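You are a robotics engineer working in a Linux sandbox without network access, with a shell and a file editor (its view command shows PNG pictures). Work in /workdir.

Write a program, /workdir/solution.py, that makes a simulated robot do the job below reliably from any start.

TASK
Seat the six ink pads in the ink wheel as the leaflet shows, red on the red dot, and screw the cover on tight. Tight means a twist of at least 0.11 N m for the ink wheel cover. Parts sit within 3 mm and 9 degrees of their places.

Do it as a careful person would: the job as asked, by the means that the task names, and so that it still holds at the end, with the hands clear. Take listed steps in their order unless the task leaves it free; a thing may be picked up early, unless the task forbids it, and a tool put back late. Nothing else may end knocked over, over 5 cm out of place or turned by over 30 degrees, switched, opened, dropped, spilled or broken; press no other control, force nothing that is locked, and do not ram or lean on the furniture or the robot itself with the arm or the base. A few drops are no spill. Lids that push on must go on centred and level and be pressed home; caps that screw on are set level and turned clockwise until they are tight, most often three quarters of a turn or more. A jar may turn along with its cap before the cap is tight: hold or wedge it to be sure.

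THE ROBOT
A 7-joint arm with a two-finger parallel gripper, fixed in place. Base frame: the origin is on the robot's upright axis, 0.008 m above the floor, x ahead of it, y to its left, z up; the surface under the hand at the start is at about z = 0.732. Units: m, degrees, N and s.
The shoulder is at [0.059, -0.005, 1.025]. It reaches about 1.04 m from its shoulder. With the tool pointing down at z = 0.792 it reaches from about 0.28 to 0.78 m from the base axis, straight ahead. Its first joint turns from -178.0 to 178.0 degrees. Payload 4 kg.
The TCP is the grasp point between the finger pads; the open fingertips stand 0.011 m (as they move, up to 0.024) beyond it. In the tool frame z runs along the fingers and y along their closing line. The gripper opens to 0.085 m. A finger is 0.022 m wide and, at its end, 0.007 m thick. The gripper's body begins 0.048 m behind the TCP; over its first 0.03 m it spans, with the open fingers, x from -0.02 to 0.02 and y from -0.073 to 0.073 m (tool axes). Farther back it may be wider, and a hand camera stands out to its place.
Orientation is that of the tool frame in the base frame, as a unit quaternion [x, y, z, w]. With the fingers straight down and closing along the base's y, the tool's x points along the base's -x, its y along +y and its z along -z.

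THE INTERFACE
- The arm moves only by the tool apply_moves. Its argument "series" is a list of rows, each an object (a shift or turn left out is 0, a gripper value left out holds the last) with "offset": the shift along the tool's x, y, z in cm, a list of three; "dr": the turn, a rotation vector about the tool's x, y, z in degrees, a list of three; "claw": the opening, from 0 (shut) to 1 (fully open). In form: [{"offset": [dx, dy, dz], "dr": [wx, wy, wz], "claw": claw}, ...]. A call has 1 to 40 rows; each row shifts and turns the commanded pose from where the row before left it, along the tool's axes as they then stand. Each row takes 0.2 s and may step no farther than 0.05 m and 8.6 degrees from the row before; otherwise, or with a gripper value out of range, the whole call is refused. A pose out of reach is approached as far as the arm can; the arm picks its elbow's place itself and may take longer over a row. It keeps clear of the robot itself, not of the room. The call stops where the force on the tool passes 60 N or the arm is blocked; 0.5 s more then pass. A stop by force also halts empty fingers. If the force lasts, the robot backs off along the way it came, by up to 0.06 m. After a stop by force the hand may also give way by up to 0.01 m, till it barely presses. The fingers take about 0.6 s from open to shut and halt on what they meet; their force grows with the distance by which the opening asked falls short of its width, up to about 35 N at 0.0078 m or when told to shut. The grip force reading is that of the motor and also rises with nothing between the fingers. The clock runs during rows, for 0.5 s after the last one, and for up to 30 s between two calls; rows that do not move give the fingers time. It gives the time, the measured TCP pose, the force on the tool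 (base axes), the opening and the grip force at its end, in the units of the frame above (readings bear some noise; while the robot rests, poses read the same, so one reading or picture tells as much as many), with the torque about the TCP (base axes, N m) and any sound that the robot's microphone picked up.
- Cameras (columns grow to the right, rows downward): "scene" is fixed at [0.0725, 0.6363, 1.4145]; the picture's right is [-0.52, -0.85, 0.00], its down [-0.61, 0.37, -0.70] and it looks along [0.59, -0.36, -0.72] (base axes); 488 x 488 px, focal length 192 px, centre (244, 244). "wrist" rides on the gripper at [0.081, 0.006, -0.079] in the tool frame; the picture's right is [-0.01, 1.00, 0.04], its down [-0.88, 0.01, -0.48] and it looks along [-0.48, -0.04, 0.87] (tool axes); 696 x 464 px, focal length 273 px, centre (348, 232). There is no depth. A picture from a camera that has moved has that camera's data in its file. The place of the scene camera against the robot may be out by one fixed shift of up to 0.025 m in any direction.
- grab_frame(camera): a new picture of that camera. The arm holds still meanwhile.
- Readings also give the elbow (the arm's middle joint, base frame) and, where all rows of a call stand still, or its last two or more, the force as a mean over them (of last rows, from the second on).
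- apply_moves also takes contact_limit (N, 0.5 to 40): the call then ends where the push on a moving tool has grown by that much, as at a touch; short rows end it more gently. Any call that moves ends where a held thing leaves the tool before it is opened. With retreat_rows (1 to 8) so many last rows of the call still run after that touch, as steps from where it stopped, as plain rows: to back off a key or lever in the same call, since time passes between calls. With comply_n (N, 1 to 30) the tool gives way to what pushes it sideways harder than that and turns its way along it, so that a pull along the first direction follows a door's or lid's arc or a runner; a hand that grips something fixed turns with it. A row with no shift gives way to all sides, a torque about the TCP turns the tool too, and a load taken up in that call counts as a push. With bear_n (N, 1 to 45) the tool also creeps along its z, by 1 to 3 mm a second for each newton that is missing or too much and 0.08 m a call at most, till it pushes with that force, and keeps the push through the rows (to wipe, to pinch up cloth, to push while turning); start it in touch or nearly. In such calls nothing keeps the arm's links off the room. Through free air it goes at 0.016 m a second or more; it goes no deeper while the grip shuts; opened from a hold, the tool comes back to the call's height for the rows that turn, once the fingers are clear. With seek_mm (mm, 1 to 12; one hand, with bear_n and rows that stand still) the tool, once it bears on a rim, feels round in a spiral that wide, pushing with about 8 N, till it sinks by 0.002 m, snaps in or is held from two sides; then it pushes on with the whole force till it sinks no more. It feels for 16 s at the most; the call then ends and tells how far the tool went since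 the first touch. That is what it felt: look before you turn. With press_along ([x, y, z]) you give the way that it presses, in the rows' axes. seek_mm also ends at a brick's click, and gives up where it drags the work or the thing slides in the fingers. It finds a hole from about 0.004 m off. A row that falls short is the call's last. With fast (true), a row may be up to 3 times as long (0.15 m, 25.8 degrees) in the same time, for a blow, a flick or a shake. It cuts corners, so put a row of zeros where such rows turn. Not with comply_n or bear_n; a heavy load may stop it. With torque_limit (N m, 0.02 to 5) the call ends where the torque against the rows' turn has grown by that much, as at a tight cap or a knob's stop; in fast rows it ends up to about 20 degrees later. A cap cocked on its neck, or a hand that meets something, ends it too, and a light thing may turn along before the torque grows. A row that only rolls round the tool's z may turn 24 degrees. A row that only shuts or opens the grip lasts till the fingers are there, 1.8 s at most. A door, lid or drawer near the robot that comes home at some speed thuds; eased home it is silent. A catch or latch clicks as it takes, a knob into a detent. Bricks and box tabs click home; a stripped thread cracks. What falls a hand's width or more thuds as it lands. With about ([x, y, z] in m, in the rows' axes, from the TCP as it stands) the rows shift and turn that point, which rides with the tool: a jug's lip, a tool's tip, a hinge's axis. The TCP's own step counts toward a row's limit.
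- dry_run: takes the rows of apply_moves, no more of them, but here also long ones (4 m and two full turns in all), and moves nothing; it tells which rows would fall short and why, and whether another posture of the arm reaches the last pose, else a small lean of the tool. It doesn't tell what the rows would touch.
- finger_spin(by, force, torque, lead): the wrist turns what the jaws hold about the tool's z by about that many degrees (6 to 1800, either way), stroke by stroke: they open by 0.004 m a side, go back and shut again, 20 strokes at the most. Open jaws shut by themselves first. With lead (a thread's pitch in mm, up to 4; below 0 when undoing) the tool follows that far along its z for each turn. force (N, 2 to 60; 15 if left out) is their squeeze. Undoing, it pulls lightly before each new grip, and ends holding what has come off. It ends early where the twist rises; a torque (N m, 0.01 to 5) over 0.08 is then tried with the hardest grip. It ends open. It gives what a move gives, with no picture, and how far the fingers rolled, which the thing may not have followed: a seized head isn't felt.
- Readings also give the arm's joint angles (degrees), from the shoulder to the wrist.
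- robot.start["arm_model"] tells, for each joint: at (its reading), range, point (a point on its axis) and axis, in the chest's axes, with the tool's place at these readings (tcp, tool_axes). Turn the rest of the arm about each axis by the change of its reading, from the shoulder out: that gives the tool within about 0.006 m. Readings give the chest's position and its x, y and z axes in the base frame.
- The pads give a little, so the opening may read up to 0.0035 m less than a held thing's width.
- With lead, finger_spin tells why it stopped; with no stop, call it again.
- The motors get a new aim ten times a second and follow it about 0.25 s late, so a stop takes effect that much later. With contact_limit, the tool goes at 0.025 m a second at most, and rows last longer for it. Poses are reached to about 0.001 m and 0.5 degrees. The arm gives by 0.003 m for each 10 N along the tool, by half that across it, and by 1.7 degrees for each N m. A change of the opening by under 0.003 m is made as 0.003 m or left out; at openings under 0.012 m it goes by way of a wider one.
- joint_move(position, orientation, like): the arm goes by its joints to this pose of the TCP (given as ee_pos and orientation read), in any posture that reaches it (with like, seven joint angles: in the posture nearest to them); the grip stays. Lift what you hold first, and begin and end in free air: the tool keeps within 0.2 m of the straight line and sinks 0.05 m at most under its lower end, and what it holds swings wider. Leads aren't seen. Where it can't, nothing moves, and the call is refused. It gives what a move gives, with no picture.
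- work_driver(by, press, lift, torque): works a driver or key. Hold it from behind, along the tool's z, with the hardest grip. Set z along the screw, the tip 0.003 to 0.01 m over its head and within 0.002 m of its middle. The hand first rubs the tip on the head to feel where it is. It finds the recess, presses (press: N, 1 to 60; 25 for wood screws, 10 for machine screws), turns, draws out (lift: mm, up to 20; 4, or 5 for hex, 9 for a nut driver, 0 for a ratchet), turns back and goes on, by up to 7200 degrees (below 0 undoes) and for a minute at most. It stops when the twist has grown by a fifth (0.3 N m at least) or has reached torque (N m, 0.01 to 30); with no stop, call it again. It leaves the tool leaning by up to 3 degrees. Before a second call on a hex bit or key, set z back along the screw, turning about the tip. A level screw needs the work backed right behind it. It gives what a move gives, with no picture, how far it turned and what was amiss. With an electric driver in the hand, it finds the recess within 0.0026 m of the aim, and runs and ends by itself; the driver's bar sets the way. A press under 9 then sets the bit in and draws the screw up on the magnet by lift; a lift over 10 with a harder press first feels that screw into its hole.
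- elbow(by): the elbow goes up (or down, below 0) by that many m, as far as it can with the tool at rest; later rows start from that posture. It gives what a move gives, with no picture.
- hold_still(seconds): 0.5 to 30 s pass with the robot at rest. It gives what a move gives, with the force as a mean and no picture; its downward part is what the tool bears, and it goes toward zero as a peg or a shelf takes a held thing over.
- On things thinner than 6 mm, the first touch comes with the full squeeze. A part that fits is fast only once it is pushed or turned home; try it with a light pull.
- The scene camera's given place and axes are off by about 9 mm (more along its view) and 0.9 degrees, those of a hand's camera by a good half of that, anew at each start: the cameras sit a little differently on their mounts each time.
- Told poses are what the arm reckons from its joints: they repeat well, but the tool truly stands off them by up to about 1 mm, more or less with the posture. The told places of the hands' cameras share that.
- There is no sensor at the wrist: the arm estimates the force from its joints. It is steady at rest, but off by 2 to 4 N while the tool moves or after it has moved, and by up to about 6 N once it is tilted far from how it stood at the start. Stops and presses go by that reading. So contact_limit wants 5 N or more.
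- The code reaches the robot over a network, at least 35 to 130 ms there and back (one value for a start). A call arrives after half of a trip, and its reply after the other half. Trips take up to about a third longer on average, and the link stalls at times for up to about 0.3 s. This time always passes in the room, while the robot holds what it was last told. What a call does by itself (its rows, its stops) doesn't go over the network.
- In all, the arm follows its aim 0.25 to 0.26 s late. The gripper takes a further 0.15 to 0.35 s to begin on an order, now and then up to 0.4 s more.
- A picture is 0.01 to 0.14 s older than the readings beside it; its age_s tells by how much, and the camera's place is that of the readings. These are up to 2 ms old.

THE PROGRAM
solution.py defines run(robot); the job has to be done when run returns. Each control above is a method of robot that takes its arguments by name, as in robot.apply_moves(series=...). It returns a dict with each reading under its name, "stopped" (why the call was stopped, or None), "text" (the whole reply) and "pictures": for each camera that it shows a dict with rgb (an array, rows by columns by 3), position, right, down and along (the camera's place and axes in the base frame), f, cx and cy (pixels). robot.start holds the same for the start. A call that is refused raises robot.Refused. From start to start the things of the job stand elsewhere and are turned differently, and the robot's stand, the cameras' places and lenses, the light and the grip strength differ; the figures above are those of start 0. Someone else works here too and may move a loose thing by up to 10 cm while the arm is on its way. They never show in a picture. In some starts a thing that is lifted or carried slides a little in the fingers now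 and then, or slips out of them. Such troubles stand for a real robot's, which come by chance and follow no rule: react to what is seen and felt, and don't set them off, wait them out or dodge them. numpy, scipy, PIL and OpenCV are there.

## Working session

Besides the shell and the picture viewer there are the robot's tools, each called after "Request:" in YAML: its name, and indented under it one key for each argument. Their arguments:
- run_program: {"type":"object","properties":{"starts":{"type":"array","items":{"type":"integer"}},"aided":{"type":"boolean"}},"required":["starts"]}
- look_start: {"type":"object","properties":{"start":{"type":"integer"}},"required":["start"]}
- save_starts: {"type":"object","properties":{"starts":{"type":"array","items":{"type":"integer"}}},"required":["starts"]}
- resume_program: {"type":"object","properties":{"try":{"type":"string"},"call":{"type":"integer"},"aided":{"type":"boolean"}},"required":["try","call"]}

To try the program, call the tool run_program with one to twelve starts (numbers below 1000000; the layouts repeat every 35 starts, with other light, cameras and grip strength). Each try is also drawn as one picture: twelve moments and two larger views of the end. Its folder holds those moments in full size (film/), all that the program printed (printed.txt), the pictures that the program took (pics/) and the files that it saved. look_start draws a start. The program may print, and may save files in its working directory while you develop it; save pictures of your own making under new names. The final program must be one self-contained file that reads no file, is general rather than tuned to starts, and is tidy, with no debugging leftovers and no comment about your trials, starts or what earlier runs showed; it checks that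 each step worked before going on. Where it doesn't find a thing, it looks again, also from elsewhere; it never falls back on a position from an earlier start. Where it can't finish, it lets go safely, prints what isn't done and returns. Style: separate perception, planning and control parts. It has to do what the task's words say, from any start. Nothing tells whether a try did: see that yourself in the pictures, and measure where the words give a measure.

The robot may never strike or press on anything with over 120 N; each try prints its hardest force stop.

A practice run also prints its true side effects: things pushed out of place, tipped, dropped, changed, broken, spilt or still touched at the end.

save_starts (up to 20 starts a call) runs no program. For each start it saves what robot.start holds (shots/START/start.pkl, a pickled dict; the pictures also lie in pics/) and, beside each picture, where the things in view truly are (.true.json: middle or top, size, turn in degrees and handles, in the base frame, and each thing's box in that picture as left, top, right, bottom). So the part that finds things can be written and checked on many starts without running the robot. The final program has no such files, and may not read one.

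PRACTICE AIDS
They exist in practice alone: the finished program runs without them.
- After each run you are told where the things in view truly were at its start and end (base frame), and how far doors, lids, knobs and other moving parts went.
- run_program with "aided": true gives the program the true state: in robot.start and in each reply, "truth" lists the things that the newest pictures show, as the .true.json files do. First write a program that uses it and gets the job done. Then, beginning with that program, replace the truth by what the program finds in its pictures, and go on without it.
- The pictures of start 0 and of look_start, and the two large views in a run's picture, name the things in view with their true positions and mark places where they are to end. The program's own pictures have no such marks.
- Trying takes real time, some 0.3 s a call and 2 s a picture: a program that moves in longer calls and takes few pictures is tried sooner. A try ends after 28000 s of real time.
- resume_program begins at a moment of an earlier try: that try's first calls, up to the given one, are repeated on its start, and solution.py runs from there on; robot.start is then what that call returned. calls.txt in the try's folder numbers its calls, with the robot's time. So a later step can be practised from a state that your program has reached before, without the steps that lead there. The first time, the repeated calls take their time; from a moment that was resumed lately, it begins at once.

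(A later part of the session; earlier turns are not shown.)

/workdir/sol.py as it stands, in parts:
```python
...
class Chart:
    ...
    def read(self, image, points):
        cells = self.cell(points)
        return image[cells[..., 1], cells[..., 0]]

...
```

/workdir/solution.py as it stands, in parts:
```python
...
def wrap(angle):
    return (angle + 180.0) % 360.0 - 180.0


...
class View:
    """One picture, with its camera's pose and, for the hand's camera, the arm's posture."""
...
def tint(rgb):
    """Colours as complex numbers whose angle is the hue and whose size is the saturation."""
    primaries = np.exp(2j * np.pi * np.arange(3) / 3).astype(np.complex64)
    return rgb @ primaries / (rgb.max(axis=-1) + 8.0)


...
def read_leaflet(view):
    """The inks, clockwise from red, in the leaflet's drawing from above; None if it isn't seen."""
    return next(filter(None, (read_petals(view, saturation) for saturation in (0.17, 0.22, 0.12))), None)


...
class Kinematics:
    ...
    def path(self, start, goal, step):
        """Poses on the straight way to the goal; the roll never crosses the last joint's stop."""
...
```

Request:
run_program:
  starts: [104,105,106,107,108,109,110,111,112,113,114,115]
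  aided: false

```text
start 104: the program ran to its end; ended at 526 s after 266 calls; force stops 0; side effects: none; picture: runs/028_start104/film.png
truly, at the start (base frame, m): ink wheel base middle [0.616, 0.348, 0.762], turned -84.0 degrees; petal ink pad middle [0.619, 0.091, 0.749], turned -164.0 degrees; petal ink pad middle [0.735, 0.249, 0.75], turned -116.0 degrees; petal ink pad middle [0.385, 0.126, 0.744], turned -116.0 degrees; petal ink pad middle [0.731, 0.088, 0.748], turned 27.0 degrees; petal ink pad middle [0.632, 0.137, 0.75], turned -157.0 degrees; petal ink pad middle [0.45, 0.38, 0.744], turned -144.0 degrees; ink wheel cover middle [0.651, 0.573, 0.763], turned 46.0 degrees; project board middle [0.628, 0.354, 0.738], turned -89.0 degrees; letter o block middle [0.538, 0.032, 0.756], turned -86.0 degrees; letter k block middle [0.594, 0.032, 0.756], turned -97.0 degrees; letter t block middle [0.538, -0.019, 0.756], turned -81.0 degrees
truly, at the end (base frame, m): ink wheel base middle [0.616, 0.348, 0.762], turned -84.0 degrees; petal ink pad middle [0.662, 0.353, 0.762], turned -84.0 degrees; petal ink pad middle [0.644, 0.311, 0.762], turned -144.0 degrees; petal ink pad middle [0.598, 0.305, 0.762], turned 156.0 degrees; petal ink pad middle [0.57, 0.343, 0.762], turned 97.0 degrees; petal ink pad middle [0.588, 0.386, 0.762], turned 36.0 degrees; petal ink pad middle [0.635, 0.391, 0.762], turned -23.0 degrees; ink wheel cover middle [0.616, 0.348, 0.775], turned 177.0 degrees; project board middle [0.629, 0.354, 0.738], turned -89.0 degrees; ink wheel leaflet middle [0.904, 0.365, 0.861], turned -93.0 degrees; letter k block middle [0.594, 0.032, 0.756], turned -97.0 degrees; letter o block middle [0.538, 0.032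, 0.756], turned -86.0 degrees; letter e block middle [0.65, 0.033, 0.756], turned -88.0 degrees; heart block middle [0.594, -0.019, 0.756], turned -93.0 degrees; letter t block middle [0.538, -0.019, 0.756], turned -81.0 degrees; letter y block middle [0.65, -0.019, 0.756], turned -84.0 degrees
Done: clockwise from the red dot sit red, orange, yellow, green, purple, blue, and the cover is tight.

start 105: the program ran to its end; ended at 573 s after 293 calls; force stops 0; side effects: none; picture: runs/028_start105/film.png
truly, at the start (base frame, m): ink wheel base middle [0.625, 0.204, 0.761], turned -95.0 degrees; petal ink pad middle [0.701, 0.07, 0.749], turned -165.0 degrees; petal ink pad middle [0.757, -0.052, 0.742], turned -68.0 degrees; petal ink pad middle [0.507, 0.257, 0.749], turned -43.0 degrees; petal ink pad middle [0.448, 0.086, 0.742], turned -82.0 degrees; petal ink pad middle [0.587, 0.047, 0.749], turned -55.0 degrees; petal ink pad middle [0.6, -0.01, 0.749], turned 82.0 degrees; ink wheel cover middle [0.621, 0.403, 0.763], turned 91.0 degrees; letter t block middle [0.493, -0.136, 0.754], turned -86.0 degrees; heart block middle [0.55, -0.141, 0.754], turned -98.0 degrees; type holder middle [0.525, -0.316, 0.755], turned -95.0 degrees; letter y block middle [0.607, -0.146, 0.754], turned -89.0 degrees; letter o block middle [0.498, -0.083, 0.754], turned -91.0 degrees; letter k block middle [0.555, -0.088, 0.754], turned -102.0 degrees; project board middle [0.567, -0.32, 0.735], turned -95.0 degrees; letter e block middle [0.612, -0.094, 0.754], turned -93.0 degrees
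truly, at the end (base frame, m): ink wheel base middle [0.625, 0.205, 0.761], turned -95.0 degrees; petal ink pad middle [0.676, 0.2, 0.761], turned -95.0 degrees; petal ink pad middle [0.647, 0.158, 0.761], turned -156.0 degrees; petal ink pad middle [0.595, 0.162, 0.761], turned 144.0 degrees; petal ink pad middle [0.575, 0.209, 0.761], turned 85.0 degrees; petal ink pad middle [0.604, 0.251, 0.761], turned 25.0 degrees; petal ink pad middle [0.655, 0.246, 0.761], turned -36.0 degrees; ink wheel cover middle [0.625, 0.205, 0.776], turned 156.0 degrees; project board middle [0.62, 0.239, 0.735], turned -95.0 degrees; ink wheel leaflet middle [0.899, 0.213, 0.874], turned -91.0 degrees; letter k block middle [0.555, -0.088, 0.754], turned -102.0 degrees; letter e block middle [0.612, -0.094, 0.754], turned -93.0 degrees; letter o block middle [0.498, -0.083, 0.754], turned -91.0 degrees; heart block middle [0.55, -0.141, 0.754], turned -98.0 degrees; letter y block middle [0.607, -0.146, 0.754], turned -89.0 degrees; letter t block middle [0.493, -0.136, 0.754], turned -86.0 degrees
Done: clockwise from the red dot sit red, orange, yellow, blue, green, purple, and the cover is tight.

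start 106: the program ran to its end; ended at 610 s after 313 calls; force stops 0; side effects: none; picture: runs/028_start106/film.png
truly, at the start (base frame, m): ink wheel base middle [0.645, 0.222, 0.769], turned -109.0 degrees; petal ink pad middle [0.637, 0.046, 0.757], turned 49.0 degrees; petal ink pad middle [0.624, -0.02, 0.757], turned -75.0 degrees; petal ink pad middle [0.503, 0.077, 0.754], turned -128.0 degrees; petal ink pad middle [0.476, 0.248, 0.751], turned -40.0 degrees; petal ink pad middle [0.805, -0.081, 0.751], turned 100.0 degrees; petal ink pad middle [0.674, -0.04, 0.757], turned -67.0 degrees; ink wheel cover middle [0.679, 0.412, 0.771], turned 87.0 degrees
truly, at the end (base frame, m): ink wheel base middle [0.645, 0.222, 0.769], turned -109.0 degrees; petal ink pad middle [0.693, 0.206, 0.769], turned -108.0 degrees; petal ink pad middle [0.655, 0.172, 0.769], turned -170.0 degrees; petal ink pad middle [0.607, 0.189, 0.769], turned 131.0 degrees; petal ink pad middle [0.598, 0.239, 0.769], turned 71.0 degrees; petal ink pad middle [0.636, 0.271, 0.769], turned 11.0 degrees; petal ink pad middle [0.684, 0.255, 0.769], turned -50.0 degrees; ink wheel cover middle [0.645, 0.222, 0.784], turned 131.0 degrees; project board middle [0.648, 0.214, 0.744], turned -93.0 degrees; ink wheel leaflet middle [0.9, 0.189, 0.872], turned -92.0 degrees; letter k block middle [0.599, -0.115, 0.763], turned -100.0 degrees; letter e block middle [0.656, -0.118, 0.763], turned -91.0 degrees; letter o block middle [0.542, -0.113, 0.763], turned -89.0 degrees; heart block middle [0.597, -0.168, 0.763], turned -96.0 degrees; letter y block middle [0.654, -0.17, 0.763], turned -87.0 degrees; letter t block middle [0.54, -0.165, 0.763], turned -84.0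 degrees
Trying again to seat the red pad: the red pad is not where it was.
Trying again to set the cover on: stopped in row 6: the held thing left the tool; the commanded pose is now the measured one.
Done: clockwise from the red dot sit red, orange, yellow, blue, green, purple, and the cover is tight.

start 107: the program ran to its end; ended at 960 s after 494 calls; force stops 0; side effects: none; picture: runs/028_start107/film.png
truly, at the start (base frame, m): ink wheel base middle [0.658, 0.098, 0.766], turned -90.0 degrees; petal ink pad middle [0.619, -0.188, 0.752], turned -175.0 degrees; petal ink pad middle [0.804, -0.224, 0.748], turned 166.0 degrees; petal ink pad middle [0.471, 0.108, 0.748], turned -78.0 degrees; petal ink pad middle [0.424, -0.067, 0.748], turned 103.0 degrees; petal ink pad middle [0.668, -0.146, 0.755], turned 3.0 degrees; petal ink pad middle [0.602, -0.031, 0.755], turned 153.0 degrees; ink wheel cover middle [0.685, 0.332, 0.767], turned 131.0 degrees; project board middle [0.656, 0.097, 0.742], turned -97.0 degrees
truly, at the end (base frame, m): ink wheel base middle [0.658, 0.097, 0.766], turned -90.0 degrees; petal ink pad middle [0.703, 0.098, 0.766], turned -90.0 degrees; petal ink pad middle [0.681, 0.058, 0.766], turned -151.0 degrees; petal ink pad middle [0.636, 0.057, 0.766], turned 150.0 degrees; petal ink pad middle [0.612, 0.097, 0.766], turned 90.0 degrees; petal ink pad middle [0.635, 0.137, 0.766], turned 30.0 degrees; petal ink pad middle [0.681, 0.137, 0.766], turned -30.0 degrees; ink wheel cover middle [0.658, 0.097, 0.779], turned -133.0 degrees; project board middle [0.656, 0.097, 0.742], turned -97.0 degrees; ink wheel leaflet middle [0.919, 0.104, 0.867], turned -102.0 degrees; letter k block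 middle [0.584, -0.232, 0.761], turned -104.0 degrees; letter e block middle [0.64, -0.238, 0.761], turned -95.0 degrees; letter o block middle [0.528, -0.225, 0.761], turned -93.0 degrees; heart block middle [0.578, -0.283, 0.761], turned -100.0 degrees; thumb nut middle [0.694, -0.282, 0.751], turned 83.0 degrees; letter y block middle [0.634, -0.29, 0.761], turned -91.0 degrees
Trying again to seat the orange pad: stopped in row 8: the held thing left the tool; the commanded pose is now the measured one.
Trying again to seat the yellow pad: the yellow pad is not where it was.
Trying again to seat the yellow pad: stopped in row 19: the held thing left the tool; the commanded pose is now the measured one.
Trying again to seat the blue pad: stopped in row 3: the held thing left the tool; the commanded pose is now the measured one.
Trying again to seat the blue pad: the arm fell short.
Done: clockwise from the red dot sit red, orange, yellow, blue, purple, green, and the cover is tight.

start 108: the program ran to its end; ended at 824 s after 404 calls; force stops 0; side effects: none; picture: runs/028_start108/film.png
truly, at the start (base frame, m): ink wheel base middle [0.594, 0.22, 0.764], turned -83.0 degrees; petal ink pad middle [0.602, -0.029, 0.751], turned -26.0 degrees; petal ink pad middle [0.65, 0.003, 0.751], turned 43.0 degrees; petal ink pad middle [0.524, -0.019, 0.751], turned -86.0 degrees; petal ink pad middle [0.696, -0.093, 0.751], turned -77.0 degrees; petal ink pad middle [0.449, 0.12, 0.744], turned -133.0 degrees; petal ink pad middle [0.599, 0.045, 0.751], turned 101.0 degrees; ink wheel cover middle [0.607, 0.412, 0.765], turned -156.0 degrees; letter t block middle [0.514, -0.171, 0.756], turned -82.0 degrees; letter o block middle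 [0.516, -0.118, 0.756], turned -87.0 degrees; heart block middle [0.572, -0.172, 0.756], turned -94.0 degrees; letter k block middle [0.573, -0.119, 0.756], turned -98.0 degrees; letter y block middle [0.63, -0.173, 0.756], turned -85.0 degrees; letter e block middle [0.631, -0.12, 0.756], turned -89.0 degrees; thumb nut middle [0.691, -0.16, 0.746], turned 89.0 degrees; type holder middle [0.559, -0.35, 0.757], turned -91.0 degrees
truly, at the end (base frame, m): ink wheel base middle [0.594, 0.22, 0.764], turned -84.0 degrees; petal ink pad middle [0.647, 0.227, 0.764], turned -84.0 degrees; petal ink pad middle [0.626, 0.178, 0.764], turned -143.0 degrees; petal ink pad middle [0.573, 0.172, 0.764], turned 156.0 degrees; petal ink pad middle [0.542, 0.215, 0.764], turned 96.0 degrees; petal ink pad middle [0.563, 0.264, 0.764], turned 36.0 degrees; petal ink pad middle [0.615, 0.269, 0.764], turned -23.0 degrees; ink wheel cover middle [0.594, 0.22, 0.779], turned 17.0 degrees; project board middle [0.61, 0.213, 0.737], turned -92.0 degrees; ink wheel leaflet middle [0.887, 0.204, 0.877], turned -86.0 degrees; letter k block middle [0.573, -0.119, 0.756], turned -98.0 degrees; letter o block middle [0.516, -0.118, 0.756], turned -87.0 degrees; letter e block middle [0.631, -0.12, 0.756], turned -89.0 degrees; heart block middle [0.572, -0.172, 0.756], turned -94.0 degrees; letter t block middle [0.514, -0.171, 0.756], turned -82.0 degrees; letter y block middle [0.63, -0.173, 0.756], turned -85.0 degrees
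Trying again to seat the purple pad: stopped in row 9: the held thing left the tool; the commanded pose is now the measured one.
Trying again to seat the purple pad: the fingers met something.
Done: clockwise from the red dot sit red, orange, yellow, purple, blue, green, and the cover is tight.

start 109: the program ran to its end; ended at 605 s after 295 calls; force stops 0; side effects: none; picture: runs/028_start109/film.png
truly, at the start (base frame, m): ink wheel base middle [0.622, 0.266, 0.769], turned -96.0 degrees; petal ink pad middle [0.734, 0.021, 0.758], turned -132.0 degrees; petal ink pad middle [0.615, 0.001, 0.758], turned 16.0 degrees; petal ink pad middle [0.436, 0.205, 0.751], turned -27.0 degrees; petal ink pad middle [0.624, 0.065, 0.758], turned 93.0 degrees; petal ink pad middle [0.571, 0.001, 0.758], turned -42.0 degrees; petal ink pad middle [0.684, -0.024, 0.754], turned 36.0 degrees; ink wheel cover middle [0.646, 0.45, 0.771], turned -8.0 degrees; letter o block middle [0.552, -0.097, 0.764], turned -83.0 degrees; letter t block middle [0.554, -0.149, 0.764], turned -78.0 degrees; letter k block middle [0.609, -0.095, 0.764], turned -94.0 degrees; heart block middle [0.611, -0.147, 0.764], turned -90.0 degrees; letter e block middle [0.665, -0.092, 0.764], turned -85.0 degrees; letter y block middle [0.668, -0.144, 0.764], turned -81.0 degrees; type holder middle [0.61, -0.323, 0.765], turned -87.0 degrees
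truly, at the end (base frame, m): ink wheel base middle [0.622, 0.266, 0.769], turned -96.0 degrees; petal ink pad middle [0.669, 0.262, 0.769], turned -96.0 degrees; petal ink pad middle [0.641, 0.223, 0.769], turned -156.0 degrees; petal ink pad middle [0.593, 0.228, 0.769], turned 143.0 degrees; petal ink pad middle [0.575, 0.272, 0.769], turned 83.0 degrees; petal ink pad middle [0.602, 0.31, 0.769], turned 25.0 degrees; petal ink pad middle [0.649, 0.305, 0.769], turned -35.0 degrees; ink wheel cover middle [0.622, 0.266, 0.783], turned 114.0 degrees; project board middle [0.627, 0.254, 0.745], turned -88.0 degrees; ink wheel leaflet middle [0.905, 0.205, 0.881], turned -88.0 degrees; letter k block middle [0.609, -0.095, 0.764], turned -94.0 degrees; letter o block middle [0.552, -0.097, 0.764], turned -83.0 degrees; letter e block middle [0.665, -0.092, 0.764], turned -85.0 degrees; heart block middle [0.611, -0.147, 0.764], turned -90.0 degrees; letter t block middle [0.554, -0.149, 0.764], turned -78.0 degrees; letter y block middle [0.668, -0.144, 0.764], turned -81.0 degrees
Trying again to seat the yellow pad: stopped in row 4: the held thing left the tool; the commanded pose is now the measured one.
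Done: clockwise from the red dot sit red, orange, yellow, purple, blue, green, and the cover is tight.

start 110: the program ran to its end; ended at 593 s after 295 calls; force stops 0; side effects: none; picture: runs/028_start110/film.png
truly, at the start (base frame, m): ink wheel base middle [0.69, 0.174, 0.771], turned -74.0 degrees; petal ink pad middle [0.675, -0.044, 0.759], turned 157.0 degrees; petal ink pad middle [0.695, 0.028, 0.759], turned -36.0 degrees; petal ink pad middle [0.513, 0.22, 0.753], turned -107.0 degrees; petal ink pad middle [0.51, -0.015, 0.753], turned -45.0 degrees; petal ink pad middle [0.757, -0.002, 0.759], turned 63.0 degrees; petal ink pad middle [0.696, -0.08, 0.759], turned 33.0 degrees; ink wheel cover middle [0.648, 0.426, 0.772], turned 97.0 degrees; letter o block middle [0.597, -0.129, 0.765], turned -83.0 degrees; letter k block middle [0.655, -0.126, 0.765], turned -94.0 degrees; letter t block middle [0.6, -0.182, 0.765], turned -78.0 degrees; heart block middle [0.658, -0.179, 0.765], turned -90.0 degrees; letter e block middle [0.713, -0.123, 0.765], turned -85.0 degrees; letter y block middle [0.715, -0.176, 0.765], turned -81.0 degrees; thumb nut middle [0.776, -0.159, 0.756], turned 93.0 degrees; project board middle [0.673, 0.193, 0.746], turned -86.0 degrees
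truly, at the end (base frame, m): ink wheel base middle [0.69, 0.175, 0.771], turned -74.0 degrees; petal ink pad middle [0.736, 0.188, 0.771], turned -74.0 degrees; petal ink pad middle [0.724, 0.143, 0.771], turned -134.0 degrees; petal ink pad middle [0.679, 0.129, 0.771], turned 166.0 degrees; petal ink pad middle [0.645, 0.162, 0.771], turned 104.0 degrees; petal ink pad middle [0.656, 0.208, 0.771], turned 46.0 degrees; petal ink pad middle [0.702, 0.221, 0.771], turned -13.0 degrees; ink wheel cover middle [0.69, 0.175, 0.784], turned 90.0 degrees; project board middle [0.674, 0.193, 0.746], turned -86.0 degrees; ink wheel leaflet middle [0.958, 0.163, 0.87], turned -83.0 degrees; letter e block middle [0.713, -0.123, 0.765], turned -85.0 degrees; letter k block middle [0.655, -0.126, 0.765], turned -94.0 degrees; letter o block middle [0.597, -0.129, 0.765], turned -83.0 degrees; letter y block middle [0.715, -0.176, 0.765], turned -81.0 degrees; heart block middle [0.658, -0.179, 0.765], turned -90.0 degrees; letter t block middle [0.6, -0.182, 0.765], turned -78.0 degrees
Done: clockwise from the red dot sit red, orange, yellow, blue, purple, green, and the cover is tight.

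start 111: the program ran to its end; ended at 626 s after 312 calls; force stops 0; side effects: none; picture: runs/028_start111/film.png
truly, at the start (base frame, m): ink wheel base middle [0.618, 0.304, 0.769], turned -70.0 degrees; petal ink pad middle [0.618, 0.094, 0.757], turned 31.0 degrees; petal ink pad middle [0.72, 0.155, 0.757], turned 131.0 degrees; petal ink pad middle [0.426, 0.248, 0.75], turned 10.0 degrees; petal ink pad middle [0.492, 0.058, 0.755], turned 63.0 degrees; petal ink pad middle [0.737, 0.02, 0.757], turned -120.0 degrees; petal ink pad middle [0.608, 0.052, 0.757], turned 7.0 degrees; ink wheel cover middle [0.62, 0.494, 0.77], turned 104.0 degrees; letter o block middle [0.542, 0.0, 0.763], turned -79.0 degrees; project board middle [0.599, 0.33, 0.744], turned -83.0 degrees; letter k block middle [0.602, 0.007, 0.763], turned -90.0 degrees; letter t block middle [0.549, -0.054, 0.763], turned -74.0 degrees; letter e block middle [0.661, 0.014, 0.763], turned -81.0 degrees; heart block middle [0.608, -0.048, 0.763], turned -86.0 degrees; letter y block middle [0.667, -0.041, 0.763], turned -77.0 degrees
truly, at the end (base frame, m): ink wheel base middle [0.618, 0.304, 0.769], turned -70.0 degrees; petal ink pad middle [0.662, 0.32, 0.769], turned -69.0 degrees; petal ink pad middle [0.655, 0.273, 0.769], turned -131.0 degrees; petal ink pad middle [0.61, 0.257, 0.769], turned 170.0 degrees; petal ink pad middle [0.574, 0.287, 0.769], turned 110.0 degrees; petal ink pad middle [0.582, 0.334, 0.769], turned 51.0 degrees; petal ink pad middle [0.627, 0.35, 0.769], turned -10.0 degrees; ink wheel cover middle [0.618, 0.304, 0.782], turned 87.0 degrees; project board middle [0.6, 0.33, 0.744], turned -83.0 degrees; ink wheel leaflet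 middle [0.872, 0.362, 0.874], turned -84.0 degrees; letter k block middle [0.602, 0.007, 0.763], turned -90.0 degrees; letter e block middle [0.661, 0.014, 0.763], turned -81.0 degrees; letter o block middle [0.542, 0.0, 0.763], turned -79.0 degrees; heart block middle [0.608, -0.048, 0.763], turned -86.0 degrees; letter y block middle [0.667, -0.041, 0.763], turned -77.0 degrees; letter t block middle [0.549, -0.054, 0.763], turned -74.0 degrees
Trying again to seat the orange pad: the orange pad is not where it was.
Done: clockwise from the red dot sit red, orange, yellow, blue, green, purple, and the cover is tight.

start 112: the program ran to its end; ended at 628 s after 316 calls; force stops 0; side effects: none; picture: runs/028_start112/film.png
truly, at the start (base frame, m): ink wheel base middle [0.689, -0.036, 0.774], turned -83.0 degrees; petal ink pad middle [0.743, -0.193, 0.762], turned -34.0 degrees; petal ink pad middle [0.683, -0.231, 0.762], turned 144.0 degrees; petal ink pad middle [0.563, -0.221, 0.762], turned 126.0 degrees; petal ink pad middle [0.501, -0.044, 0.755], turned -51.0 degrees; petal ink pad middle [0.699, -0.273, 0.762], turned -120.0 degrees; petal ink pad middle [0.649, -0.177, 0.762], turned -19.0 degrees; ink wheel cover middle [0.676, 0.185, 0.775], turned -122.0 degrees; letter o block middle [0.594, -0.349, 0.767], turned -82.0 degrees; letter t block middle [0.598, -0.404, 0.767], turned -77.0 degrees; letter k block middle [0.653, -0.345, 0.767], turned -93.0 degrees
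truly, at the end (base frame, m): ink wheel base middle [0.689, -0.036, 0.774], turned -83.0 degrees; petal ink pad middle [0.74, -0.029, 0.774], turned -83.0 degrees; petal ink pad middle [0.72, -0.077, 0.774], turned -143.0 degrees; petal ink pad middle [0.67, -0.084, 0.774], turned 157.0 degrees; petal ink pad middle [0.639, -0.043, 0.774], turned 96.0 degrees; petal ink pad middle [0.659, 0.004, 0.774], turned 38.0 degrees; petal ink pad middle [0.709, 0.011, 0.774], turned -23.0 degrees; ink wheel cover middle [0.689, -0.036, 0.789], turned 100.0 degrees; project board middle [0.665, -0.013, 0.748], turned -87.0 degrees; ink wheel leaflet middle [0.957, -0.04, 0.879], turned -91.0 degrees; letter e block middle [0.713, -0.341, 0.767], turned -84.0 degrees; letter k block middle [0.653, -0.345, 0.767], turned -93.0 degrees; letter o block middle [0.594, -0.349, 0.767], turned -82.0 degrees; thumb nut middle [0.778, -0.376, 0.757], turned 94.0 degrees; letter y block middle [0.717, -0.395, 0.767], turned -80.0 degrees; heart block middle [0.657, -0.4, 0.767], turned -89.0 degrees
Done: clockwise from the red dot sit red, orange, yellow, blue, green, purple, and the cover is tight.

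start 113: the program ran to its end; ended at 834 s after 432 calls; force stops 0; side effects: none; picture: runs/028_start113/film.png
truly, at the start (base frame, m): ink wheel base middle [0.678, 0.221, 0.771], turned -93.0 degrees; petal ink pad middle [0.802, 0.092, 0.752], turned 164.0 degrees; petal ink pad middle [0.721, -0.115, 0.759], turned 118.0 degrees; petal ink pad middle [0.499, 0.036, 0.754], turned -143.0 degrees; petal ink pad middle [0.654, 0.025, 0.759], turned 126.0 degrees; petal ink pad middle [0.751, -0.037, 0.759], turned -148.0 degrees; petal ink pad middle [0.589, -0.034, 0.759], turned 139.0 degrees; ink wheel cover middle [0.747, 0.397, 0.772], turned -94.0 degrees; project board middle [0.665, 0.206, 0.745], turned -97.0 degrees
truly, at the end (base frame, m): ink wheel base middle [0.677, 0.221, 0.771], turned -94.0 degrees; petal ink pad middle [0.726, 0.218, 0.771], turned -93.0 degrees; petal ink pad middle [0.7, 0.177, 0.771], turned -154.0 degrees; petal ink pad middle [0.65, 0.18, 0.771], turned 146.0 degrees; petal ink pad middle [0.628, 0.224, 0.771], turned 87.0 degrees; petal ink pad middle [0.656, 0.266, 0.771], turned 26.0 degrees; petal ink pad middle [0.705, 0.262, 0.771], turned -34.0 degrees; ink wheel cover middle [0.677, 0.221, 0.785], turned -174.0 degrees; project board middle [0.665, 0.206, 0.745], turned -97.0 degrees; ink wheel leaflet middle [0.951, 0.147, 0.872], turned -95.0 degrees; letter k block middle [0.594, -0.131, 0.764], turned -100.0 degrees; letter e block middle [0.652, -0.135, 0.764], turned -91.0 degrees; letter o block middle [0.536, -0.128, 0.764], turned -89.0 degrees; thumb nut middle [0.711, -0.177, 0.754], turned 87.0 degrees; heart block middle [0.591, -0.184, 0.764], turned -96.0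 degrees; letter y block middle [0.649, -0.188, 0.764], turned -87.0 degrees
Trying again to seat the red pad: the red pad is not where it was.
Trying again to seat the red pad: the red pad does not go in.
Done: clockwise from the red dot sit red, orange, yellow, purple, green, blue, and the cover is tight.

start 114: the program ran to its end; ended at 570 s after 296 calls; force stops 0; side effects: none; picture: runs/028_start114/film.png
truly, at the start (base frame, m): ink wheel base middle [0.575, 0.31, 0.768], turned -107.0 degrees; petal ink pad middle [0.688, -0.019, 0.755], turned -82.0 degrees; petal ink pad middle [0.718, 0.158, 0.752], turned -132.0 degrees; petal ink pad middle [0.496, 0.021, 0.752], turned 68.0 degrees; petal ink pad middle [0.561, 0.188, 0.755], turned -50.0 degrees; petal ink pad middle [0.724, 0.277, 0.751], turned 25.0 degrees; petal ink pad middle [0.456, 0.207, 0.755], turned -89.0 degrees; ink wheel cover middle [0.584, 0.568, 0.769], turned 65.0 degrees; letter k block middle [0.549, -0.025, 0.76], turned -97.0 degrees; letter o block middle [0.491, -0.024, 0.76], turned -86.0 degrees; letter e block middle [0.606, -0.025, 0.76], turned -88.0 degrees; heart block middle [0.549, -0.077, 0.76], turned -93.0 degrees; letter t block middle [0.491, -0.077, 0.76], turned -81.0 degrees; letter y block middle [0.606, -0.077, 0.76], turned -84.0 degrees; thumb nut middle [0.666, -0.063, 0.75], turned 90.0 degrees; type holder middle [0.539, -0.253, 0.761], turned -90.0 degrees
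truly, at the end (base frame, m): ink wheel base middle [0.575, 0.31, 0.768], turned -107.0 degrees; petal ink pad middle [0.625, 0.294, 0.768], turned -107.0 degrees; petal ink pad middle [0.586, 0.258, 0.768], turned -167.0 degrees; petal ink pad middle [0.536, 0.275, 0.768], turned 132.0 degrees; petal ink pad middle [0.525, 0.326, 0.768], turned 72.0 degrees; petal ink pad middle [0.563, 0.361, 0.768], turned 12.0 degrees; petal ink pad middle [0.613, 0.345, 0.768], turned -48.0 degrees; ink wheel cover middle [0.575, 0.31, 0.783], turned 170.0 degrees; project board middle [0.589, 0.332, 0.741], turned -93.0 degrees; ink wheel leaflet middle [0.875, 0.245, 0.876], turned -95.0 degrees; letter k block middle [0.549, -0.025, 0.76], turned -97.0 degrees; letter e block middle [0.606, -0.025, 0.76], turned -88.0 degrees; letter o block middle [0.491, -0.024, 0.76], turned -86.0 degrees; heart block middle [0.549, -0.077, 0.76], turned -93.0 degrees; letter y block middle [0.606, -0.077, 0.76], turned -84.0 degrees; letter t block middle [0.491, -0.077, 0.76], turned -81.0 degrees
Done: clockwise from the red dot sit red, orange, yellow, green, purple, blue, and the cover is tight.

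start 115: the program ran to its end; ended at 536 s after 266 calls; force stops 0; side effects: none; picture: runs/028_start115/film.png
truly, at the start (base frame, m): ink wheel base middle [0.616, 0.317, 0.766], turned -81.0 degrees; petal ink pad middle [0.717, 0.267, 0.754], turned -173.0 degrees; petal ink pad middle [0.679, 0.091, 0.754], turned -54.0 degrees; petal ink pad middle [0.611, 0.153, 0.754], turned -13.0 degrees; petal ink pad middle [0.667, -0.004, 0.754], turned -138.0 degrees; petal ink pad middle [0.416, 0.174, 0.747], turned 155.0 degrees; petal ink pad middle [0.483, 0.145, 0.754], turned -136.0 degrees; ink wheel cover middle [0.628, 0.554, 0.767], turned 129.0 degrees; project board middle [0.605, 0.324, 0.741], turned -92.0 degrees; letter o block middle [0.497, -0.004, 0.76], turned -88.0 degrees; letter k block middle [0.556, -0.006, 0.76], turned -99.0 degrees; letter t block middle [0.495, -0.058, 0.76], turned -83.0 degrees
truly, at the end (base frame, m): ink wheel base middle [0.616, 0.317, 0.766], turned -81.0 degrees; petal ink pad middle [0.663, 0.324, 0.766], turned -81.0 degrees; petal ink pad middle [0.646, 0.28, 0.766], turned -142.0 degrees; petal ink pad middle [0.599, 0.273, 0.766], turned 159.0 degrees; petal ink pad middle [0.57, 0.31, 0.766], turned 99.0 degrees; petal ink pad middle [0.587, 0.354, 0.766], turned 39.0 degrees; petal ink pad middle [0.633, 0.361, 0.766], turned -21.0 degrees; ink wheel cover middle [0.616, 0.317, 0.779], turned 130.0 degrees; project board middle [0.605, 0.324, 0.741], turned -92.0 degrees; ink wheel leaflet middle [0.877, 0.284, 0.867], turned -95.0 degrees; letter k block middle [0.556, -0.006, 0.76], turned -99.0 degrees; letter e block middle [0.616, -0.008, 0.76], turned -90.0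 degrees; letter o block middle [0.497, -0.004, 0.76], turned -88.0 degrees; heart block middle [0.555, -0.06, 0.76], turned -95.0 degrees; letter y block middle [0.614, -0.062, 0.76], turned -86.0 degrees; thumb nut middle [0.677, -0.049, 0.751], turned 88.0 degrees
Done: clockwise from the red dot sit red, orange, yellow, purple, blue, green, and the cover is tight.
```

View /workdir/runs/028_start107/film.png

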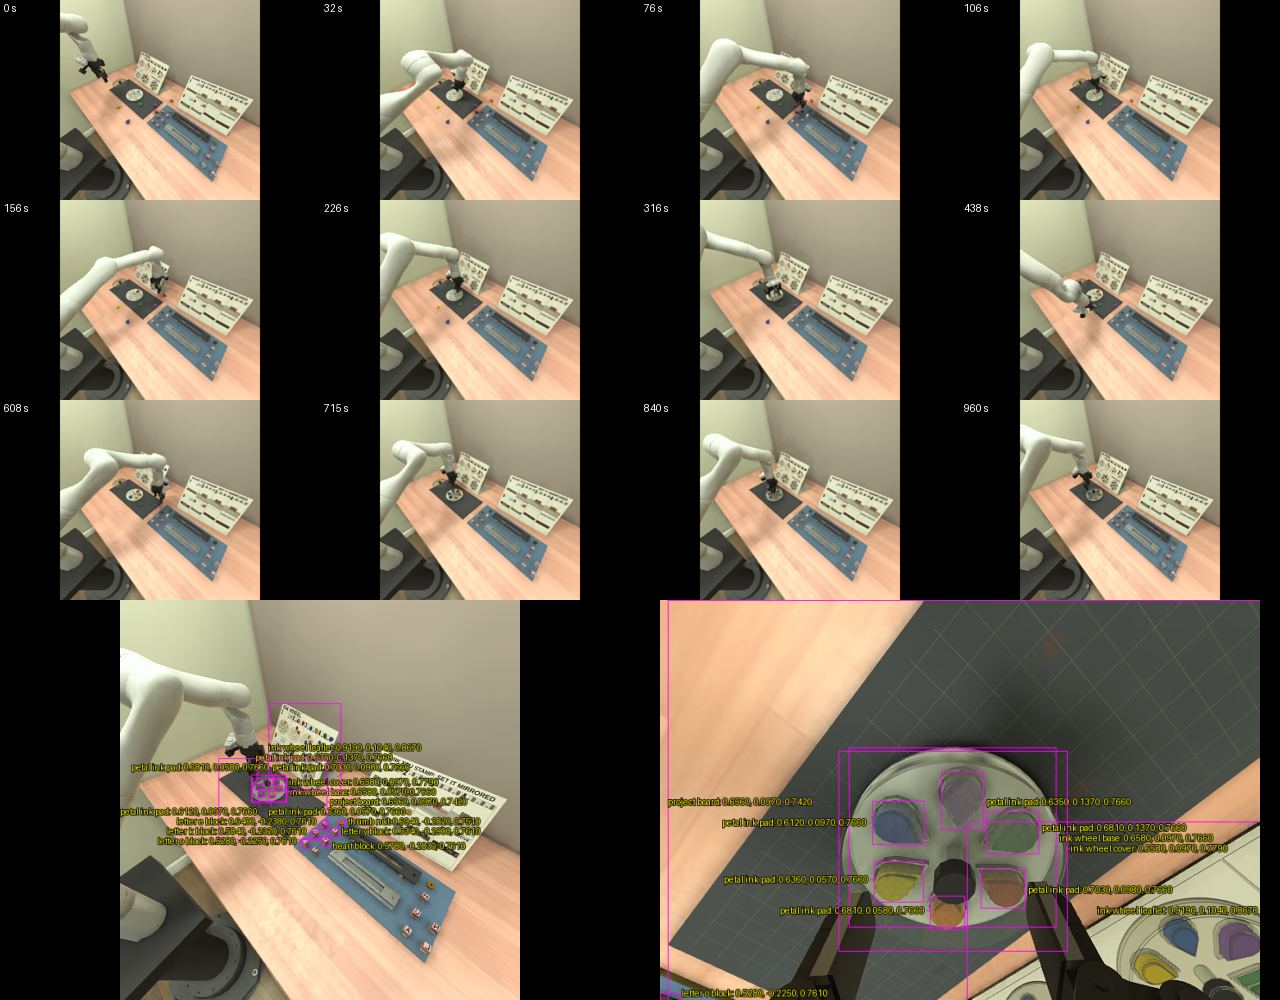

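```bash
cd /workdir && ls runs/028_start107 runs/028_start107/film && ls runs/028_start107/pics | head -8 && ls runs/028_start107/pics | wc -l && head -5 runs/028_start107/calls.txt && grep -il "thud\|crack" runs/028_*/*.txt; for s in 107 108 113; do echo == $s; grep -n -i "stop\|left the\|short" runs/028_start$s/calls.txt | cut -c1-220 | head -40; done
```

```text
runs/028_start107:
calls.txt
film
film.png
pics
printed.txt
solution.py

runs/028_start107/film:
00_0s.png
01_32s.png
02_76s.png
03_106s.png
04_156s.png
05_226s.png
06_316s.png
07_438s.png
08_608s.png
09_715s.png
10_840s.png
11_960s.png
000_scene.json
000_scene.png
000_wrist.json
000_wrist.png
002_scene.json
002_scene.png
003_wrist.json
003_wrist.png
310
1 1.4 s apply_moves
2 1.4 s grab_frame
3 1.8 s grab_frame
4 4.6 s joint_move
5 4.7 s grab_frame
== 107
== 108
== 113
```

```bash
cd /workdir && cat > /tmp/chk.py <<'EOF'
import sys, glob, json, cv2, numpy as np
sys.path.insert(0,'/workdir')
import solution as S
run=sys.argv[1]; starts=list(map(int,sys.argv[2:]))
tiles=[]
for s in starts:
    d=f'runs/{run}_start{s}'
    grabs=[int(l.split()[0]) for l in open(d+'/calls.txt') if 'grab_frame' in l]
    fs=sorted(glob.glob(d+'/pics/*_wrist.png'))
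    def load(f):
        j=json.load(open(f[:-4]+'.json')); j['rgb']=cv2.imread(f)[...,::-1]; return j
    if s==starts[0]: print(load(fs[3]).keys(), len(fs))
    # leaflet view: the early picture with the most paper in it
    best=None
    for f in fs[1:22]:
        p=load(f)
        try: v=S.View(p)
        except Exception as e: print(e); break
        o=S.read_leaflet(v)
        if o:
            t=S.tint(v.rgb); sc=((abs(t)>0.3)&(abs(S.wrap(np.angle(t,deg=True)-265))<22)).sum()
            if best is None or sc>best[0]: best=(sc,f)
    a=cv2.imread(best[1]); b=cv2.imread(fs[-1])
    t=np.hstack([cv2.resize(a,(480,320),interpolation=cv2.INTER_AREA),cv2.resize(b[60:420,168:528],(320,320),interpolation=cv2.INTER_AREA)])
    cv2.putText(t,str(s),(5,22),0,0.8,(0,0,255),2); tiles.append(t)
for k in range(0,len(tiles),6):
    T=tiles[k:k+6]
    while len(T)<6: T.append(np.zeros_like(T[0]))
    cv2.imwrite(f'chk{k//6}.png',np.vstack([np.hstack(T[i:i+2]) for i in (0,2,4)]))
EOF
python /tmp/chk.py 028 104 105 106 107 108 109 110 111 112 113 114 115; ls -la chk*.png
```

```text
dict_keys(['position', 'right', 'down', 'along', 'f', 'cx', 'cy', 'age_s', 'rgb']) 76Traceback (most recent call last):
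  File "/tmp/chk.py", line 23, in <module>
    a=cv2.imread(best[1]); b=cv2.imread(fs[-1])
                 ~~~~^^^
TypeError: 'NoneType' object is not subscriptable
ls: cannot access 'chk*.png': No such file or directory
```

```bash
cd /workdir && python - <<'EOF'
s=open('/tmp/chk.py').read()
s=s.replace("""        o=S.read_leaflet(v)
""","""        px=v.rgb.reshape(-1,3); px=px[(px.max(1)<250)&(px.min(1)>90)&(abs(S.tint(px))<0.2)]
        g=np.median(px/px.mean(1,keepdims=True),axis=0); v.rgb=np.float32(np.minimum(v.rgb*g.max()/g,255))
        o=S.read_leaflet(v)
""")
open('/tmp/chk.py','w').write(s)
EOF
python /tmp/chk.py 028 104 105 106 107 108 109 110 111 112 113 114 115; ls -la chk*.png; cp /tmp/chk.py chk.py
```

```text
dict_keys(['position', 'right', 'down', 'along', 'f', 'cx', 'cy', 'age_s', 'rgb']) 76
-rw-r--r-- 1 agent agent 2382666 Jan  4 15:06 chk0.png
-rw-r--r-- 1 agent agent 2195478 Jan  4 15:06 chk1.png
```

View /workdir/chk0.png

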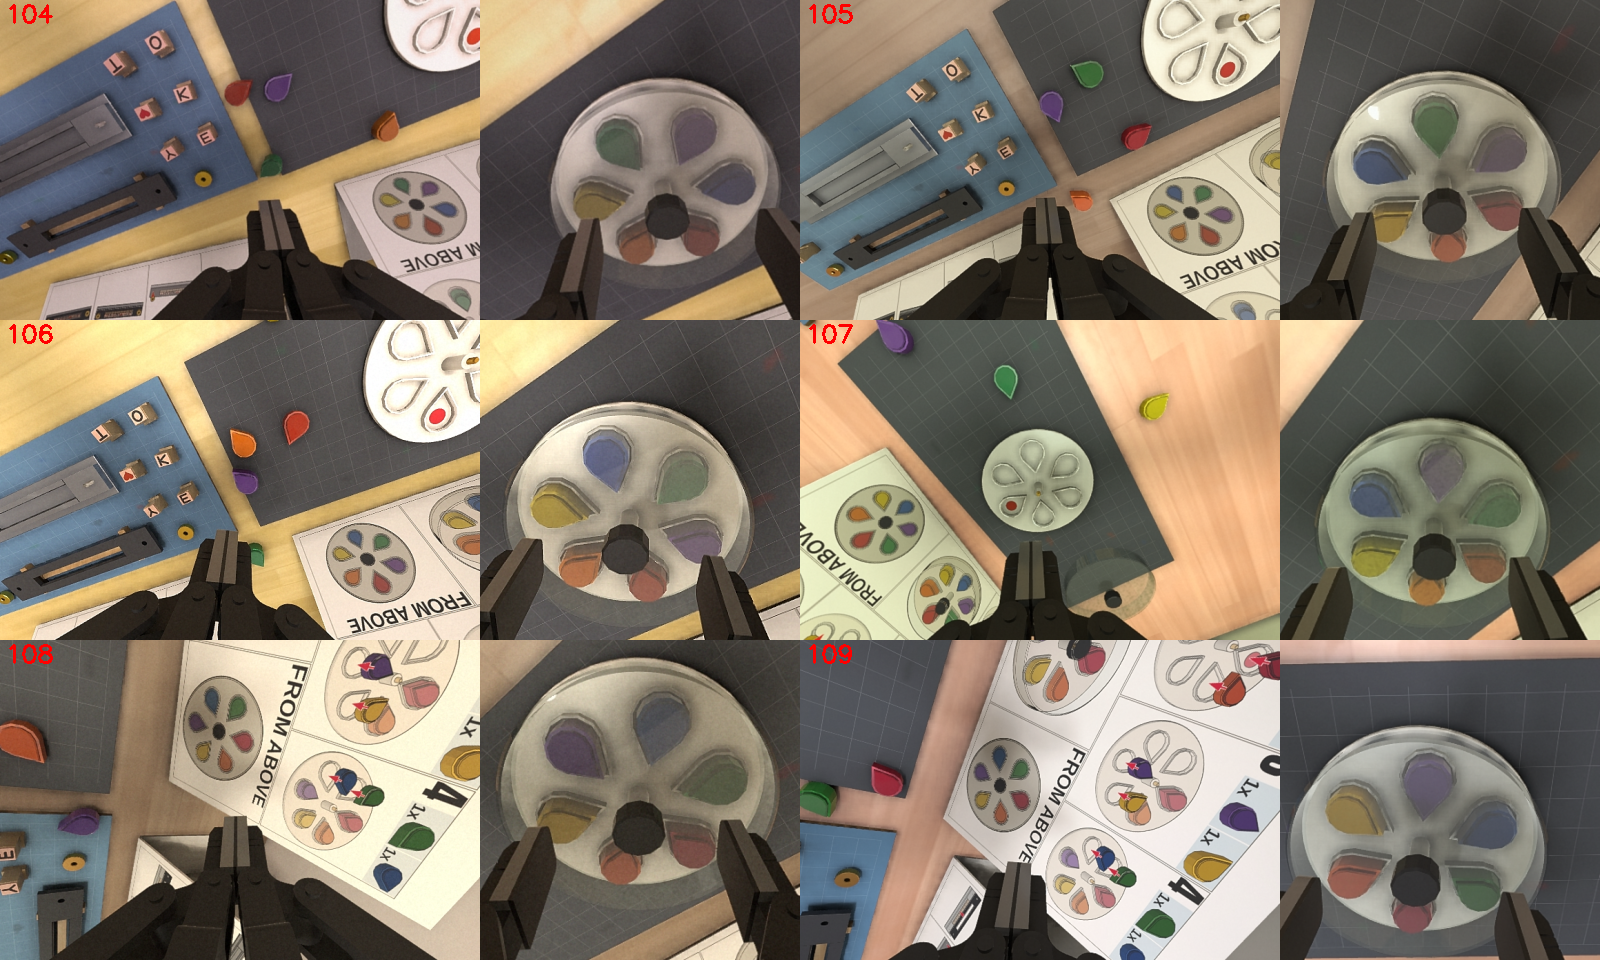

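View /workdir/chk1.png

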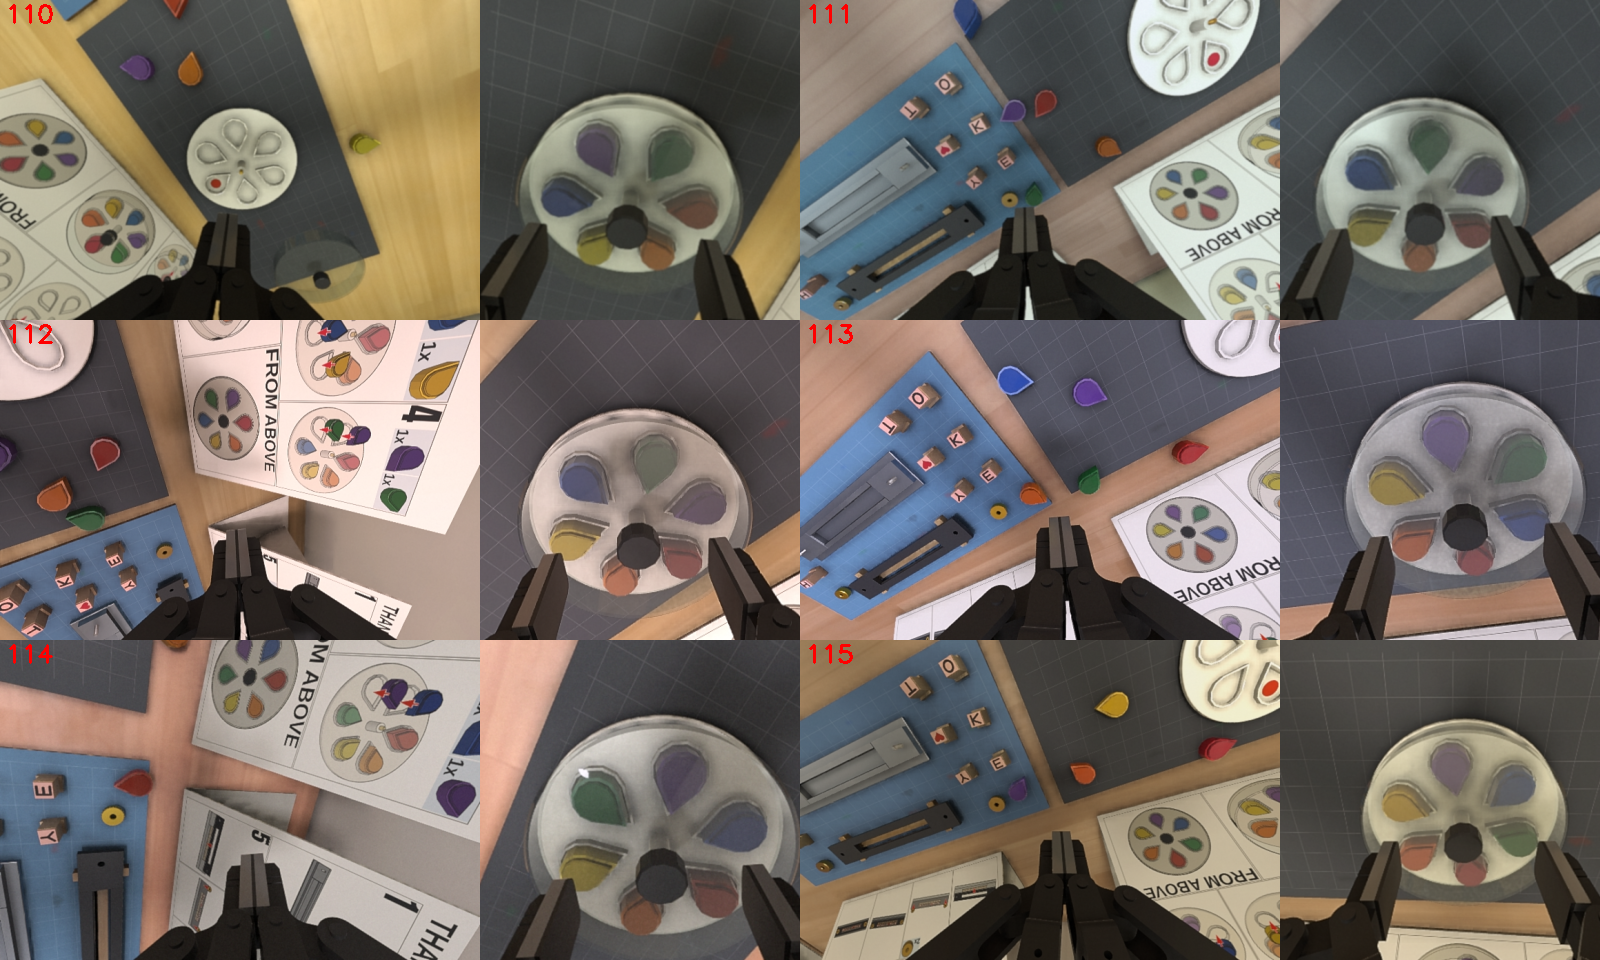

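```bash
cd /workdir && cat > grabs.py <<'EOF'
import sys, glob, cv2, numpy as np
d=sys.argv[1]; a,b=map(int,sys.argv[2:4])
grabs=[int(l.split()[0]) for l in open(f'runs/{d}/calls.txt') if 'grab_frame' in l]
T=[]
for g in grabs:
    if a<=g<=b:
        f=glob.glob(f'runs/{d}/pics/{g:03d}_wrist.png')
        if f:
            t=cv2.resize(cv2.imread(f[0]),(400,267),interpolation=cv2.INTER_AREA); cv2.putText(t,str(g),(5,22),0,0.8,(0,0,255),2); T.append(t)
while len(T)%4: T.append(np.zeros_like(T[0]))
cv2.imwrite('t.png',np.vstack([np.hstack(T[i:i+4]) for i in range(0,len(T),4)])); print(len(T))
EOF
grep grab_frame runs/028_start113/calls.txt | awk '{printf "%s ",$1}'; echo; ls runs/028_start113/pics/*.png | sed 's/.*\///' | head -50 | tr '\n' ' '
```

```text
2 3 5 7 9 11 13 15 17 19 21 23 30 32 34 36 38 40 43 45 47 51 56 58 60 63 65 67 71 74 77 82 87 92 97 114 117 119 122 124 126 129 131 133 135 137 139 141 143 147 150 160 162 164 167 169 171 173 175 177 181 184 194 196 198 202 205 208 214 217 219 221 225 228 231 237 240 242 244 248 251 254 260 263 265 267 271 274 277 283 286 288 290 294 297 300 306 309 311 313 317 320 323 329 332 335 337 339 342 344 346 350 353 356 364 366 368 427 429 431 
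000_scene.png 000_wrist.png 002_scene.png 003_wrist.png 005_wrist.png 007_wrist.png 010_wrist.png 012_wrist.png 015_wrist.png 017_wrist.png 020_wrist.png 022_wrist.png 025_wrist.png 027_wrist.png 036_wrist.png 038_wrist.png 041_wrist.png 043_wrist.png 046_wrist.png 048_wrist.png 052_wrist.png 055_wrist.png 057_wrist.png 062_wrist.png 068_wrist.png 071_wrist.png 073_wrist.png 077_wrist.png 080_wrist.png 082_wrist.png 087_wrist.png 091_wrist.png 095_wrist.png 101_wrist.png 107_wrist.png 112_wrist.png 118_wrist.png 138_wrist.png 141_wrist.png 144_wrist.png 147_wrist.png 149_wrist.png 152_wrist.png 156_wrist.png 158_wrist.png 160_wrist.png 162_wrist.png 164_wrist.png 167_wrist.png 169_wrist.png 
```

```bash
cd /workdir && cat > grabs.py <<'EOF'
import sys, glob, cv2, numpy as np
d=sys.argv[1]; a,b=map(int,sys.argv[2:4])
grabs=[int(l.split()[0]) for l in open(f'runs/{d}/calls.txt') if 'grab_frame' in l]
fs=sorted(glob.glob(f'runs/{d}/pics/*.png'))[2:]
print(len(grabs),len(fs))
T=[]
for g,f in zip(grabs,fs):
    if a<=g<=b:
        t=cv2.resize(cv2.imread(f),(400,267),interpolation=cv2.INTER_AREA); cv2.putText(t,f'{g} {f[-13:-10]}',(5,22),0,0.8,(0,0,255),2); T.append(t)
while len(T)%4: T.append(np.zeros_like(T[0]))
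cv2.imwrite('t.png',np.vstack([np.hstack(T[i:i+4]) for i in range(0,len(T),4)])); print(len(T))
EOF
python grabs.py 028_start113 43 124
```

```text
120 120
24
```

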